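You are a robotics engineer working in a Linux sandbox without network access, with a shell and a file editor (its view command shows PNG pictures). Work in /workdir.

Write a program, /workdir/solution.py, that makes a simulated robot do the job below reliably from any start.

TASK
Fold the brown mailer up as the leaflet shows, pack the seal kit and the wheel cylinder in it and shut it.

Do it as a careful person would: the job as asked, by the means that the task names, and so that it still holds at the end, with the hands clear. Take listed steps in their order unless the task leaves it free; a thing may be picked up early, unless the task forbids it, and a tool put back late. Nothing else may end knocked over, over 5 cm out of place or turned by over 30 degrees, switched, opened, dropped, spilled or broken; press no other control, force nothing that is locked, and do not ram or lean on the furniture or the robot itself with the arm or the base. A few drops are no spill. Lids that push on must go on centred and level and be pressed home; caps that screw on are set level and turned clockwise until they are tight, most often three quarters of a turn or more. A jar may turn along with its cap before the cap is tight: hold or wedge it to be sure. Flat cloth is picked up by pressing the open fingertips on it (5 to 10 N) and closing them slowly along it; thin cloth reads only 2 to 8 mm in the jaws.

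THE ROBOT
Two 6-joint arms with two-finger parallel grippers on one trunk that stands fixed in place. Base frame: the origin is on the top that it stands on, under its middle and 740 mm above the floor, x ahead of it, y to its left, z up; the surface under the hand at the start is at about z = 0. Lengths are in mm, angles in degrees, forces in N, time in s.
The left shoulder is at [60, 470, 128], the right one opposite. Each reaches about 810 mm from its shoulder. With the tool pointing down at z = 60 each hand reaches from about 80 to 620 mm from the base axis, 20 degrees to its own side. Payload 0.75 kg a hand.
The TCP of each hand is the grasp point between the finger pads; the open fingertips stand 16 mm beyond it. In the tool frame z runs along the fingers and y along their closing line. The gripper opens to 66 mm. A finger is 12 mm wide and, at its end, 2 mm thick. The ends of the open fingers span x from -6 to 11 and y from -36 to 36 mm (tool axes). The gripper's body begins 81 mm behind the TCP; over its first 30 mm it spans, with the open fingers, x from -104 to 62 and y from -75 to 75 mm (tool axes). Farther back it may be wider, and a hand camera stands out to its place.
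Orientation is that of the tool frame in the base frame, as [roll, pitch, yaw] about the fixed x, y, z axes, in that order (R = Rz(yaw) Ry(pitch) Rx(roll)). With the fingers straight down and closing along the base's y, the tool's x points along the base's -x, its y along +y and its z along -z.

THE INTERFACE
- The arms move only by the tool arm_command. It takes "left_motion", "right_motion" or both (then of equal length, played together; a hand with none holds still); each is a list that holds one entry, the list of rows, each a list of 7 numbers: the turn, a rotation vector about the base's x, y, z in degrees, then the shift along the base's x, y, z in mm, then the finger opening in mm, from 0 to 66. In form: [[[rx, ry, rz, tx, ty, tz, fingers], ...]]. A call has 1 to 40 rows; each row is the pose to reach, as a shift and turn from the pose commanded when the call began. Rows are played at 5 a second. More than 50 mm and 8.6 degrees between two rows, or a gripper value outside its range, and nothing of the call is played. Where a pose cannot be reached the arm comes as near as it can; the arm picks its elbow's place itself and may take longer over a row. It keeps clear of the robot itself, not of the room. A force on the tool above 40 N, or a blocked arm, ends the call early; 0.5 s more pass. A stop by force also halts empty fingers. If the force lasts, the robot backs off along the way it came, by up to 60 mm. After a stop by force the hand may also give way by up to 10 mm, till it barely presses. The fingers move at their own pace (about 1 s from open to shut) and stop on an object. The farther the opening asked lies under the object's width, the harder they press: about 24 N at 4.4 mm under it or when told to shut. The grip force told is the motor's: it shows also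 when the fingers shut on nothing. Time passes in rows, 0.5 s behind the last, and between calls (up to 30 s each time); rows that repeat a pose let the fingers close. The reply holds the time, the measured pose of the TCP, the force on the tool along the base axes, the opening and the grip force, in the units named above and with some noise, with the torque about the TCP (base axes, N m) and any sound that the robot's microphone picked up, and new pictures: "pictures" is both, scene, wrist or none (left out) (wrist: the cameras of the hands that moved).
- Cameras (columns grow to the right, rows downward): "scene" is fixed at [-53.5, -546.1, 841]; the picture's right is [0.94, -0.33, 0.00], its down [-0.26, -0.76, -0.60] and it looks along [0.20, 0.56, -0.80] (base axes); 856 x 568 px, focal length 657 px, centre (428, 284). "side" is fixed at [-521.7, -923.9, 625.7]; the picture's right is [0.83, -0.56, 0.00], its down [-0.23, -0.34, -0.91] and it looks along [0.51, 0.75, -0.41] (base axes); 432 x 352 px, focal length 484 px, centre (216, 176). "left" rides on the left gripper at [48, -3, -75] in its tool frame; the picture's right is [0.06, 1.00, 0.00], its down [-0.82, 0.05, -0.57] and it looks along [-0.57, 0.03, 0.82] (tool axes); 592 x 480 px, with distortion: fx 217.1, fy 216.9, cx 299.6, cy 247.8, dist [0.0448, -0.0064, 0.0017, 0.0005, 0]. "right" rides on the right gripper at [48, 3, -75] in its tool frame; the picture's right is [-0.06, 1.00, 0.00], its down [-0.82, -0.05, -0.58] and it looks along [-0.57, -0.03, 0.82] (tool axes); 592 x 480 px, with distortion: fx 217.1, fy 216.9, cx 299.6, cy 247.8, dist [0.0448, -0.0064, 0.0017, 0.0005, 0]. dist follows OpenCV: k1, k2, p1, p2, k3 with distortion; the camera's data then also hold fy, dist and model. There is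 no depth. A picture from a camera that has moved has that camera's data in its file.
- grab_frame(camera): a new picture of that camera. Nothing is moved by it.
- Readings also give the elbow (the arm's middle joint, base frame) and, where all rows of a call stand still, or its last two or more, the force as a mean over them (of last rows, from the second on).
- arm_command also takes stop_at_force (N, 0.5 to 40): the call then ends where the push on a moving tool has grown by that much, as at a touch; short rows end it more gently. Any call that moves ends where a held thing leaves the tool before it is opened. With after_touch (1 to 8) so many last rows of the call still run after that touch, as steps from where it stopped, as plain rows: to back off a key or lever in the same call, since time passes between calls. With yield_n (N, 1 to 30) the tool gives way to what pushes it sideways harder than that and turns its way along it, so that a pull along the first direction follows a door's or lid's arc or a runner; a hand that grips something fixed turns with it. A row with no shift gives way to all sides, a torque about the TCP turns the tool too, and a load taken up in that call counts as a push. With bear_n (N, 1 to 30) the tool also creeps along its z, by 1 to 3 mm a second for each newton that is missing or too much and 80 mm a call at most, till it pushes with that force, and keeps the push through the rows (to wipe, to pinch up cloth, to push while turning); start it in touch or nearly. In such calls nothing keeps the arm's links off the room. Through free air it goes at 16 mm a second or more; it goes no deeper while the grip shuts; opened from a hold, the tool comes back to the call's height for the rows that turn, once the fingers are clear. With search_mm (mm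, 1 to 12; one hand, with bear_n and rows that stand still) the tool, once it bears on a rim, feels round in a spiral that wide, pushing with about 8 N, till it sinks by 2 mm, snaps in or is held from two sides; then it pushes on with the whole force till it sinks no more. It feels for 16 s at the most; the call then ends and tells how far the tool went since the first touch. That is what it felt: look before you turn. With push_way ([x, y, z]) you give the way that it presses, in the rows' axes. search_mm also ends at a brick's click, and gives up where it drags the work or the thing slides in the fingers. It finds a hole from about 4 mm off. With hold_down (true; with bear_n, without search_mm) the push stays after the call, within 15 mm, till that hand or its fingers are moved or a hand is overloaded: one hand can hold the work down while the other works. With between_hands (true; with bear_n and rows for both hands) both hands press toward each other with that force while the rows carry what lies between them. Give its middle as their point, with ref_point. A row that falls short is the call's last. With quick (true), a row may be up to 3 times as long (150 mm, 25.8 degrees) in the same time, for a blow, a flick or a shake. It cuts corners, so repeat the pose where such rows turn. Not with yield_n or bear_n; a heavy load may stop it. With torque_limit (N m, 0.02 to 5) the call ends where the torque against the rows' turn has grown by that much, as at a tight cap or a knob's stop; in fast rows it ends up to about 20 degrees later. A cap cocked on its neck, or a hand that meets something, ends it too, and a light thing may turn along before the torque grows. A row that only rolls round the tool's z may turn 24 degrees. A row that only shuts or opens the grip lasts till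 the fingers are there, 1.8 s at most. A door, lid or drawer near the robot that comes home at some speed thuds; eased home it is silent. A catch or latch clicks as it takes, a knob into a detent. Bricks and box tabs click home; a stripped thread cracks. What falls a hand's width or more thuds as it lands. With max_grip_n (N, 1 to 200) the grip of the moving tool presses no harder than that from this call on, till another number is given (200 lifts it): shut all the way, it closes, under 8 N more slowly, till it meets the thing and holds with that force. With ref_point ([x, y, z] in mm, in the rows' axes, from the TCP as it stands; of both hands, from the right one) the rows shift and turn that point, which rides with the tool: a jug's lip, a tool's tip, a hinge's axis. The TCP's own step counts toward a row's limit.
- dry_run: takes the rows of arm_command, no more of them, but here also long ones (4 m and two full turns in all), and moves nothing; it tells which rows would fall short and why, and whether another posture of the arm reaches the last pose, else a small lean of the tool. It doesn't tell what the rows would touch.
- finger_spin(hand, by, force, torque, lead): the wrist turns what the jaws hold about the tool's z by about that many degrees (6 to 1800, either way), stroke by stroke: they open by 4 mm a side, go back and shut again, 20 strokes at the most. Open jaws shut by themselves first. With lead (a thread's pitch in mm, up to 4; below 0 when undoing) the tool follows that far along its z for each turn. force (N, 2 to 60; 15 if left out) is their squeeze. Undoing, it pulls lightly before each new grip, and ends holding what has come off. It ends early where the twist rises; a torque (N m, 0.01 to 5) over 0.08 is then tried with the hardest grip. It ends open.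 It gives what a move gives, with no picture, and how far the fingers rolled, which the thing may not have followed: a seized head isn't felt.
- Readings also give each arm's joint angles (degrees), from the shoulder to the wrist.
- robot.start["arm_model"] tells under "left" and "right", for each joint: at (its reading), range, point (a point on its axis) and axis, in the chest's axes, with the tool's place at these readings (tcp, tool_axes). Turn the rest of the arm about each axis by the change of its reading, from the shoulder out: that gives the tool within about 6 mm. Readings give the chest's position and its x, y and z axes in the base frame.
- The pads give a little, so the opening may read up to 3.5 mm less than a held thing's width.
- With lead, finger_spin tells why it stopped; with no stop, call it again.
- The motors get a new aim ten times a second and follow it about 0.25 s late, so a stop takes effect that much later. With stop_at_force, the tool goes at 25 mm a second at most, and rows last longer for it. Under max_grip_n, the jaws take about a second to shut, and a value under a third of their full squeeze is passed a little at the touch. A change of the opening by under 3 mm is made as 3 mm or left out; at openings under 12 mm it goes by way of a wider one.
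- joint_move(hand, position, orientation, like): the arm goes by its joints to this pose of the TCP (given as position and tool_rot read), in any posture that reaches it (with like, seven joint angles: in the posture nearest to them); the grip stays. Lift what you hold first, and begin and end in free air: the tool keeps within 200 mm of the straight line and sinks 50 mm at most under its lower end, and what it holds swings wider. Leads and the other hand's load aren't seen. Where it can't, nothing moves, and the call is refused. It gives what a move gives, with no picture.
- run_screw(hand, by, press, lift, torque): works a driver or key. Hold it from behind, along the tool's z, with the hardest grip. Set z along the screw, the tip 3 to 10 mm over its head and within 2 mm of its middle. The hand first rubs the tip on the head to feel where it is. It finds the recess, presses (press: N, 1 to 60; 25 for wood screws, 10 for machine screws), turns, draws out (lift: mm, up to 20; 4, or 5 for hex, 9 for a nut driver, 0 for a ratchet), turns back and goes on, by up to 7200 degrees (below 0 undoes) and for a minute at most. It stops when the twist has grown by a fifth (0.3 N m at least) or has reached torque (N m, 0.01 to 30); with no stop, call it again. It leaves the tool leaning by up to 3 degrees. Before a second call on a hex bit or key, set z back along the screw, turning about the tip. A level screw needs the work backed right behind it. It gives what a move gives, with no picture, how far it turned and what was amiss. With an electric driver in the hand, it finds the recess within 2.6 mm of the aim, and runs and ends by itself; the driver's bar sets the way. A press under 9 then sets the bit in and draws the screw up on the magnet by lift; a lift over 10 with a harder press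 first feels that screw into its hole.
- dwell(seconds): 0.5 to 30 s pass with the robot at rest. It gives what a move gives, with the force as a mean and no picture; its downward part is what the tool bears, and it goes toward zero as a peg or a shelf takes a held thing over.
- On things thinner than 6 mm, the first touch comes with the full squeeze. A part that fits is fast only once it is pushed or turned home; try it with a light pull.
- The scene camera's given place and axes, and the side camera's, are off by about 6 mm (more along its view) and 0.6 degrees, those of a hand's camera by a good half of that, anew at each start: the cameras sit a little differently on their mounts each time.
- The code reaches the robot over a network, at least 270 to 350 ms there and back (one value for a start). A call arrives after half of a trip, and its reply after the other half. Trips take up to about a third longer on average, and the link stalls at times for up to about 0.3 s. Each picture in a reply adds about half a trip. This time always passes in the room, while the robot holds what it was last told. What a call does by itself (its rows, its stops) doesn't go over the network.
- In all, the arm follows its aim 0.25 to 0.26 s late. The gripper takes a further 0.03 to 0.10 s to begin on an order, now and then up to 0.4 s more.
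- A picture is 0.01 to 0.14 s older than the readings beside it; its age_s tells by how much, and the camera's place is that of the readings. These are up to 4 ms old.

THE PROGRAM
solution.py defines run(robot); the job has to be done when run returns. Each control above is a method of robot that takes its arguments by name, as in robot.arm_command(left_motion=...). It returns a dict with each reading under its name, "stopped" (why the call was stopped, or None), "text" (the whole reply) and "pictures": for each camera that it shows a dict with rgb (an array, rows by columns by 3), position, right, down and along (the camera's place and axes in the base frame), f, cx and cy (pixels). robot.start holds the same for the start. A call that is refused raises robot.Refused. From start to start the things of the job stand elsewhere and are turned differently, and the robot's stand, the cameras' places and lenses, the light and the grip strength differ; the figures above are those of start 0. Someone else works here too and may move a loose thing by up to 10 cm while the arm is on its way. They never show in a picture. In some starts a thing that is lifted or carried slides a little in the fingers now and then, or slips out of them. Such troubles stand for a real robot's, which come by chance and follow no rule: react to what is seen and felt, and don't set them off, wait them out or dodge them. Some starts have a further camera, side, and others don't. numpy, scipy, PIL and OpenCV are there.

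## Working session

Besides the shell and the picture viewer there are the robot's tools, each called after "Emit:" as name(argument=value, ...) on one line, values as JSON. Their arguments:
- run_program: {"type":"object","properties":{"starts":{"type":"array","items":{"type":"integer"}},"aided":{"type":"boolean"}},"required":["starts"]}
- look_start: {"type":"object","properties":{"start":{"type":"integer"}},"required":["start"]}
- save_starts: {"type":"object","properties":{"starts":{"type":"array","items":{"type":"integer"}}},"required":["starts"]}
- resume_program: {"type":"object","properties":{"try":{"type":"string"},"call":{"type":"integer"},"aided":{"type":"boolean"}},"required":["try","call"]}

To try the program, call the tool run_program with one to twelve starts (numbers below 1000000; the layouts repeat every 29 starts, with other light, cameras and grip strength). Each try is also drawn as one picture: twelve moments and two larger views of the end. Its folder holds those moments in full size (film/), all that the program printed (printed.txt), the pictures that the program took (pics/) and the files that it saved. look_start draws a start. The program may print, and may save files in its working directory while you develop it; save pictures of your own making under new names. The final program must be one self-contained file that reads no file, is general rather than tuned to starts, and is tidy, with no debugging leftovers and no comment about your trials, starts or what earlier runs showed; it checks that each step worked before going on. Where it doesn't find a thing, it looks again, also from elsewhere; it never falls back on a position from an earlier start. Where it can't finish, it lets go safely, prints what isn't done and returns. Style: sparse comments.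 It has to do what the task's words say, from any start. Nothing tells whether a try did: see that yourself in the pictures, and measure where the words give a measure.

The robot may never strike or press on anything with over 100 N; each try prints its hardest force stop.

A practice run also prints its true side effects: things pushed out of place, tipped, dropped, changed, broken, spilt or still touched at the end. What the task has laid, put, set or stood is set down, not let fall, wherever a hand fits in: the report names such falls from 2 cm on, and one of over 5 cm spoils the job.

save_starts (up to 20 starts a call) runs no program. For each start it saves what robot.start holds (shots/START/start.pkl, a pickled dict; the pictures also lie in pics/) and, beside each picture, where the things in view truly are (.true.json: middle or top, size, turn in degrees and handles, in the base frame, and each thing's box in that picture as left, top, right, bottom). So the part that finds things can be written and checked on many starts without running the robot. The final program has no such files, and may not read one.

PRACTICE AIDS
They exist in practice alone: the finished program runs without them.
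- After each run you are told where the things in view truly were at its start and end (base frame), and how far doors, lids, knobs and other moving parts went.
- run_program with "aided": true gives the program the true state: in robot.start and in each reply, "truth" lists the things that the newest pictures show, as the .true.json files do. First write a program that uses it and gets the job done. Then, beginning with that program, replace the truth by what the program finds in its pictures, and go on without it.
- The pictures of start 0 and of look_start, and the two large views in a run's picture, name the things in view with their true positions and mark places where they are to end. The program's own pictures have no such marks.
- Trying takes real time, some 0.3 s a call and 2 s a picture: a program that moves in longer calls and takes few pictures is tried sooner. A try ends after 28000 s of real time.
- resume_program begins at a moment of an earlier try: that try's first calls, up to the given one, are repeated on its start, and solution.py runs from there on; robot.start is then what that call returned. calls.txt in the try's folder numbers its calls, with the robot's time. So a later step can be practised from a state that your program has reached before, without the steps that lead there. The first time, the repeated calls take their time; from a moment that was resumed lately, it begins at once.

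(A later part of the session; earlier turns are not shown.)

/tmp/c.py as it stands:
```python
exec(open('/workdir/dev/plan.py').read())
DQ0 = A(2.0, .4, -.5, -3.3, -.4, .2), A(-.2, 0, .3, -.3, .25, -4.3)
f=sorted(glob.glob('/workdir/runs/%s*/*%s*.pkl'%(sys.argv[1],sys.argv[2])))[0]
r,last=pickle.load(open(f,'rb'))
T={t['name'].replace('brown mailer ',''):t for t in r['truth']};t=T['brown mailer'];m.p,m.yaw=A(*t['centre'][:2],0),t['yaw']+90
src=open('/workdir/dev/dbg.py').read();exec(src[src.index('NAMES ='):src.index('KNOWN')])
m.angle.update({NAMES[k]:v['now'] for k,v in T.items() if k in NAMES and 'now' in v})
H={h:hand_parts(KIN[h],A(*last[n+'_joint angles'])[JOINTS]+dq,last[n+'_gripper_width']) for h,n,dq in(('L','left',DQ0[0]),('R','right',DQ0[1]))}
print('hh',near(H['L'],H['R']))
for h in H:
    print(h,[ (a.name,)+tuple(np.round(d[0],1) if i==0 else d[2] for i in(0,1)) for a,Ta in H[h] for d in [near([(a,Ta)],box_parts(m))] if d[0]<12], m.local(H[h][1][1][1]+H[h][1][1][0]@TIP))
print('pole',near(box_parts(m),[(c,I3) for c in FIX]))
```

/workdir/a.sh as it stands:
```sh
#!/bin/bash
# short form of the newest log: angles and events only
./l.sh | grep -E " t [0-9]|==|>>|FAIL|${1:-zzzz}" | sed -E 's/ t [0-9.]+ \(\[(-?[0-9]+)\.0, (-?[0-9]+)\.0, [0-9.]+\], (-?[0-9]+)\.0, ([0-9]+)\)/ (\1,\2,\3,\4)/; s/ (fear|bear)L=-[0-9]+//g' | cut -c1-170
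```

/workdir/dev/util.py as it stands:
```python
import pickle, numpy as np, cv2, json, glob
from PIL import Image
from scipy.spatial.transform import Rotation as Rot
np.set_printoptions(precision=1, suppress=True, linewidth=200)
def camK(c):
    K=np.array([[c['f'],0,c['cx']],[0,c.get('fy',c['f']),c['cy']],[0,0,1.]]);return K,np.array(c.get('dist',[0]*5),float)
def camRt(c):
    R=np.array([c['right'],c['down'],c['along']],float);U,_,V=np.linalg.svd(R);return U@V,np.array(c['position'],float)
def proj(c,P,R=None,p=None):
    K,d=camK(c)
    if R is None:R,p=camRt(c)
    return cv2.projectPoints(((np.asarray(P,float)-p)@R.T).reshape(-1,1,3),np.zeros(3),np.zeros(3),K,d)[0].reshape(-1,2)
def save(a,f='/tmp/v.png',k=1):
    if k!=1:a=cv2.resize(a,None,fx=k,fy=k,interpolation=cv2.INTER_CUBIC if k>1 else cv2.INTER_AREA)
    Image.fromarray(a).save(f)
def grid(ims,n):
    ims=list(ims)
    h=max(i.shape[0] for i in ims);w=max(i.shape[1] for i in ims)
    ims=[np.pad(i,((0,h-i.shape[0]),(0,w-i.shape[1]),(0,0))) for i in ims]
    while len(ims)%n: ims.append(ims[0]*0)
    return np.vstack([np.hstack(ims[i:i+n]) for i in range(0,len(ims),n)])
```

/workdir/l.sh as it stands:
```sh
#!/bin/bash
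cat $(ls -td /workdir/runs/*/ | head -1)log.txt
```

```bash
cd /workdir; ./a.sh "got|hold|under|pinch|held l"
```

```text
== turn2
  hold l [-0.4 -0.6  1.7] F [-0.6  0.8 11.7] [0.15, -0.03, -0.05]
110 pressed (146,122,51,0) back=84 bearR=-38 innerR=12
112 moved (254,157,13,0) back=83 bearR=-38 innerR=12
114 moved (264,158,9,0) back=83 bearR=-38 innerR=12
118 shifted (264,158,9,0) front=6 back=83 lid=4 bearR=-38 innerR=12
== front_in
  hold r [ 8.4  5.8 -1.6] F [-1.1 -2.  19.6] [0.03, 0.24, 0.34]
124 held (264,158,9,0) front=6 back=83 lid=4 bearR=-38 innerR=12
130 under l tip [-106.1  -40.9    4.5] err [-6.7 -2.9  4.7] F [-9. -9.  0.] w 65.9
== front_up
141 up (279,163,4,4) front=76 back=86 lid=4 tuck=64 fearR=-4 bearR=-37 outerR=4 innerR=12
143 free (279,163,4,0) front=37 back=86 lid=4 tuck=64 bearR=-37 innerR=12
== front_over
147 ready (279,163,4,0) front=37 back=86 lid=4 tuck=64 bearR=-37 innerR=12
161 deep22 (290,160,0,0) front=150 back=86 lid=4 tuck=64 fearR=-28 bearR=-37 innerR=12
    got 146.66349153430681 F [-12.   13.6  23.7] [  2.9 -66.7  35.5]
163 deep24 (291,159,-1,0) front=157 back=86 lid=4 tuck=64 fearR=-56 bearR=-37 innerR=12
    got 154.66594773328174 F [-10.2   9.7  25.3] [  6.9 -71.6  29.3]
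167 free (291,159,-1,0) front=90 back=86 lid=4 tuck=64 fearR=-31 bearR=-37 innerR=12
== hold_left
  hold l [ 1.1 -3.3 -3.2] F [ 0.4  2.2 10.3] [-0.15, -0.36, 0.01]
178 held (293,156,-1,0) front=90 back=82 lid=3 fearR=-31 bearR=-37
180 moved (252,155,-1,0) front=90 back=82 lid=3 fearR=-31 bearR=-37 innerR=12
182 moved (236,159,0,0) front=90 back=82 lid=3 fearR=-31 bearR=-37 innerR=12
184 held (235,158,0,0) front=90 back=82 lid=3 fearR=-31 bearR=-37 innerR=12
184 held l tip [-63.6   2.9   8.1] err [  9.6 -11.5  -4.1] F [-0. 10. 27.] w 65.6
== ear_b1
188 ready (235,157,0,0) front=89 back=82 lid=3 fearR=-31 bearR=-37 innerR=12
197 ear (235,157,0,0) front=89 back=92 lid=3 fearR=-31 bearR=93 innerR=12
199 free (235,157,0,0) front=89 back=92 lid=2 fearR=-31 bearR=48 innerR=12
== ear_b2
203 ready (235,156,0,0) front=89 back=92 lid=2 fearR=-31 bearR=48 innerR=12
213 over (235,156,0,0) front=89 back=79 lid=2 tuck=63 fearR=-31 bearR=168 innerR=12
215 free (235,156,0,0) front=89 back=79 fearR=-31 bearR=88 innerR=12
== wing_back
218 bent (235,156,0,0) front=89 back=79 lid=-13 tuck=62 fearR=-31 bearR=88 wingR=-49
220 free (235,156,0,0) front=89 back=91 lid=2 fearR=-31 bearR=88 wingR=-23 innerR=12
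== ear_f
224 ready (235,156,0,0) front=89 back=91 lid=2 fearR=-31 bearR=88 wingR=-23 innerR=12
233 >> stopped in row 3 (left hand): the force on the tool passed its limit at 49 N (the readings are from after the stop); the commanded pose is now the measured one
FAILED stop
236 failed (242,179,4,0) front=89 back=91 lid=2 fearR=56 bearR=88 wingR=-23 innerR=12
```

```bash
cd /workdir; python3 /tmp/c.py 062 failed_scene; ./v.py w=560 n=3 failed | tail -1; python3 - <<'E'
import pickle,glob,numpy as np
for p in ('224_ready_scene','failed_scene'):
    r,last=pickle.load(open(sorted(glob.glob('/workdir/runs/062*/*%s.pkl'%p))[0],'rb'))
    print({k:last[k] for k in last if k.startswith('right') and 'elbow' not in k})
E
tail -12 runs/062*/calls.txt | cut -c1-250
```

```text
hh (40, 'block', 'block')
L [('finger', np.float64(10.1), 'base'), ('tip', np.float64(0.6), 'base'), ('rail', np.float64(1.0), 'front'), ('block', np.float64(9.8), 'fearL')] [-97.2  10.4  12.3]
R [('finger', np.float64(2.3), 'fearR'), ('tip', np.float64(-1.0), 'fearR'), ('finger', np.float64(3.0), 'fearR'), ('tip', np.float64(-0.8), 'fearR'), ('rail', np.float64(0.6), 'wingR')] [ -6.4 -93.5  29.3]
pole (40, 'back', 'pole')
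{'right_position': [172.2, 45.0, 32.3], 'right_tool_rot': [177.0, 34.4, -97.5], 'right_force': [-2.6, -13.7, 0.6], 'right_torque': [0.32, -0.11, -0.11], 'right_gripper_width': 59.4, 'right_gripper_force': 0.1, 'right_joint angles': [75.0, 24.1, 0.0, 103.0, 21.3, 20.4, -26.4], "right joints allow a turn about the tool's z of": [200.0, -150.0]}
{'right_position': [238.3, 61.4, 46.5], 'right_tool_rot': [175.9, 33.9, -101.0], 'right_force': [1.2, 1.2, 1.5], 'right_torque': [0.17, -0.13, -0.06], 'right_gripper_width': 0.0, 'right_gripper_force': 17.7, 'right_joint angles': [67.8, 28.3, 0.0, 92.2, 21.7, 28.6, -28.7], "right joints allow a turn about the tool's z of": [200.0, -140.0]}
225 373.3 s arm_command
226 374.5 s arm_command
227 376.1 s arm_command
228 377.6 s arm_command
229 378.9 s arm_command
230 380.1 s arm_command
231 381.1 s arm_command
232 382.4 s arm_command
233 383.8 s arm_command
234 384.1 s grab_frame
235 384.6 s grab_frame
236 385.1 s grab_frame
```

View /tmp/v.png

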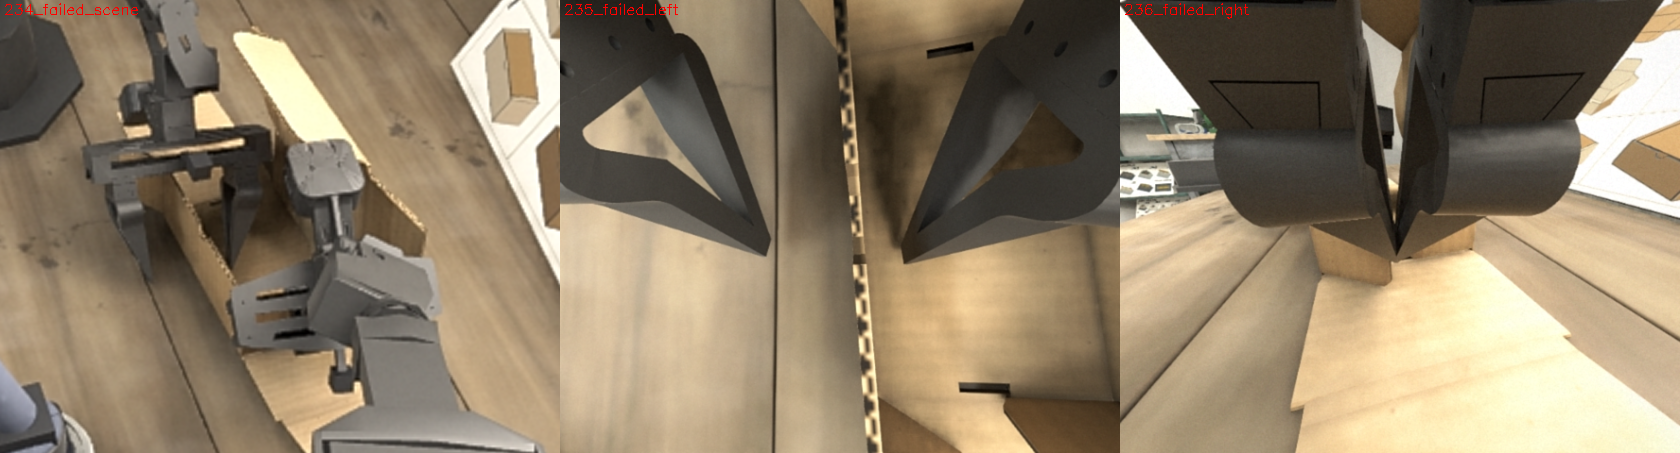

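```bash
cd /workdir; ls
```

```text
__pycache__
a.sh
b.sh
dev
l.sh
mock.py
pics
resume.pkl
rs.py
runs
shots
solution.py
start0
v.py
```

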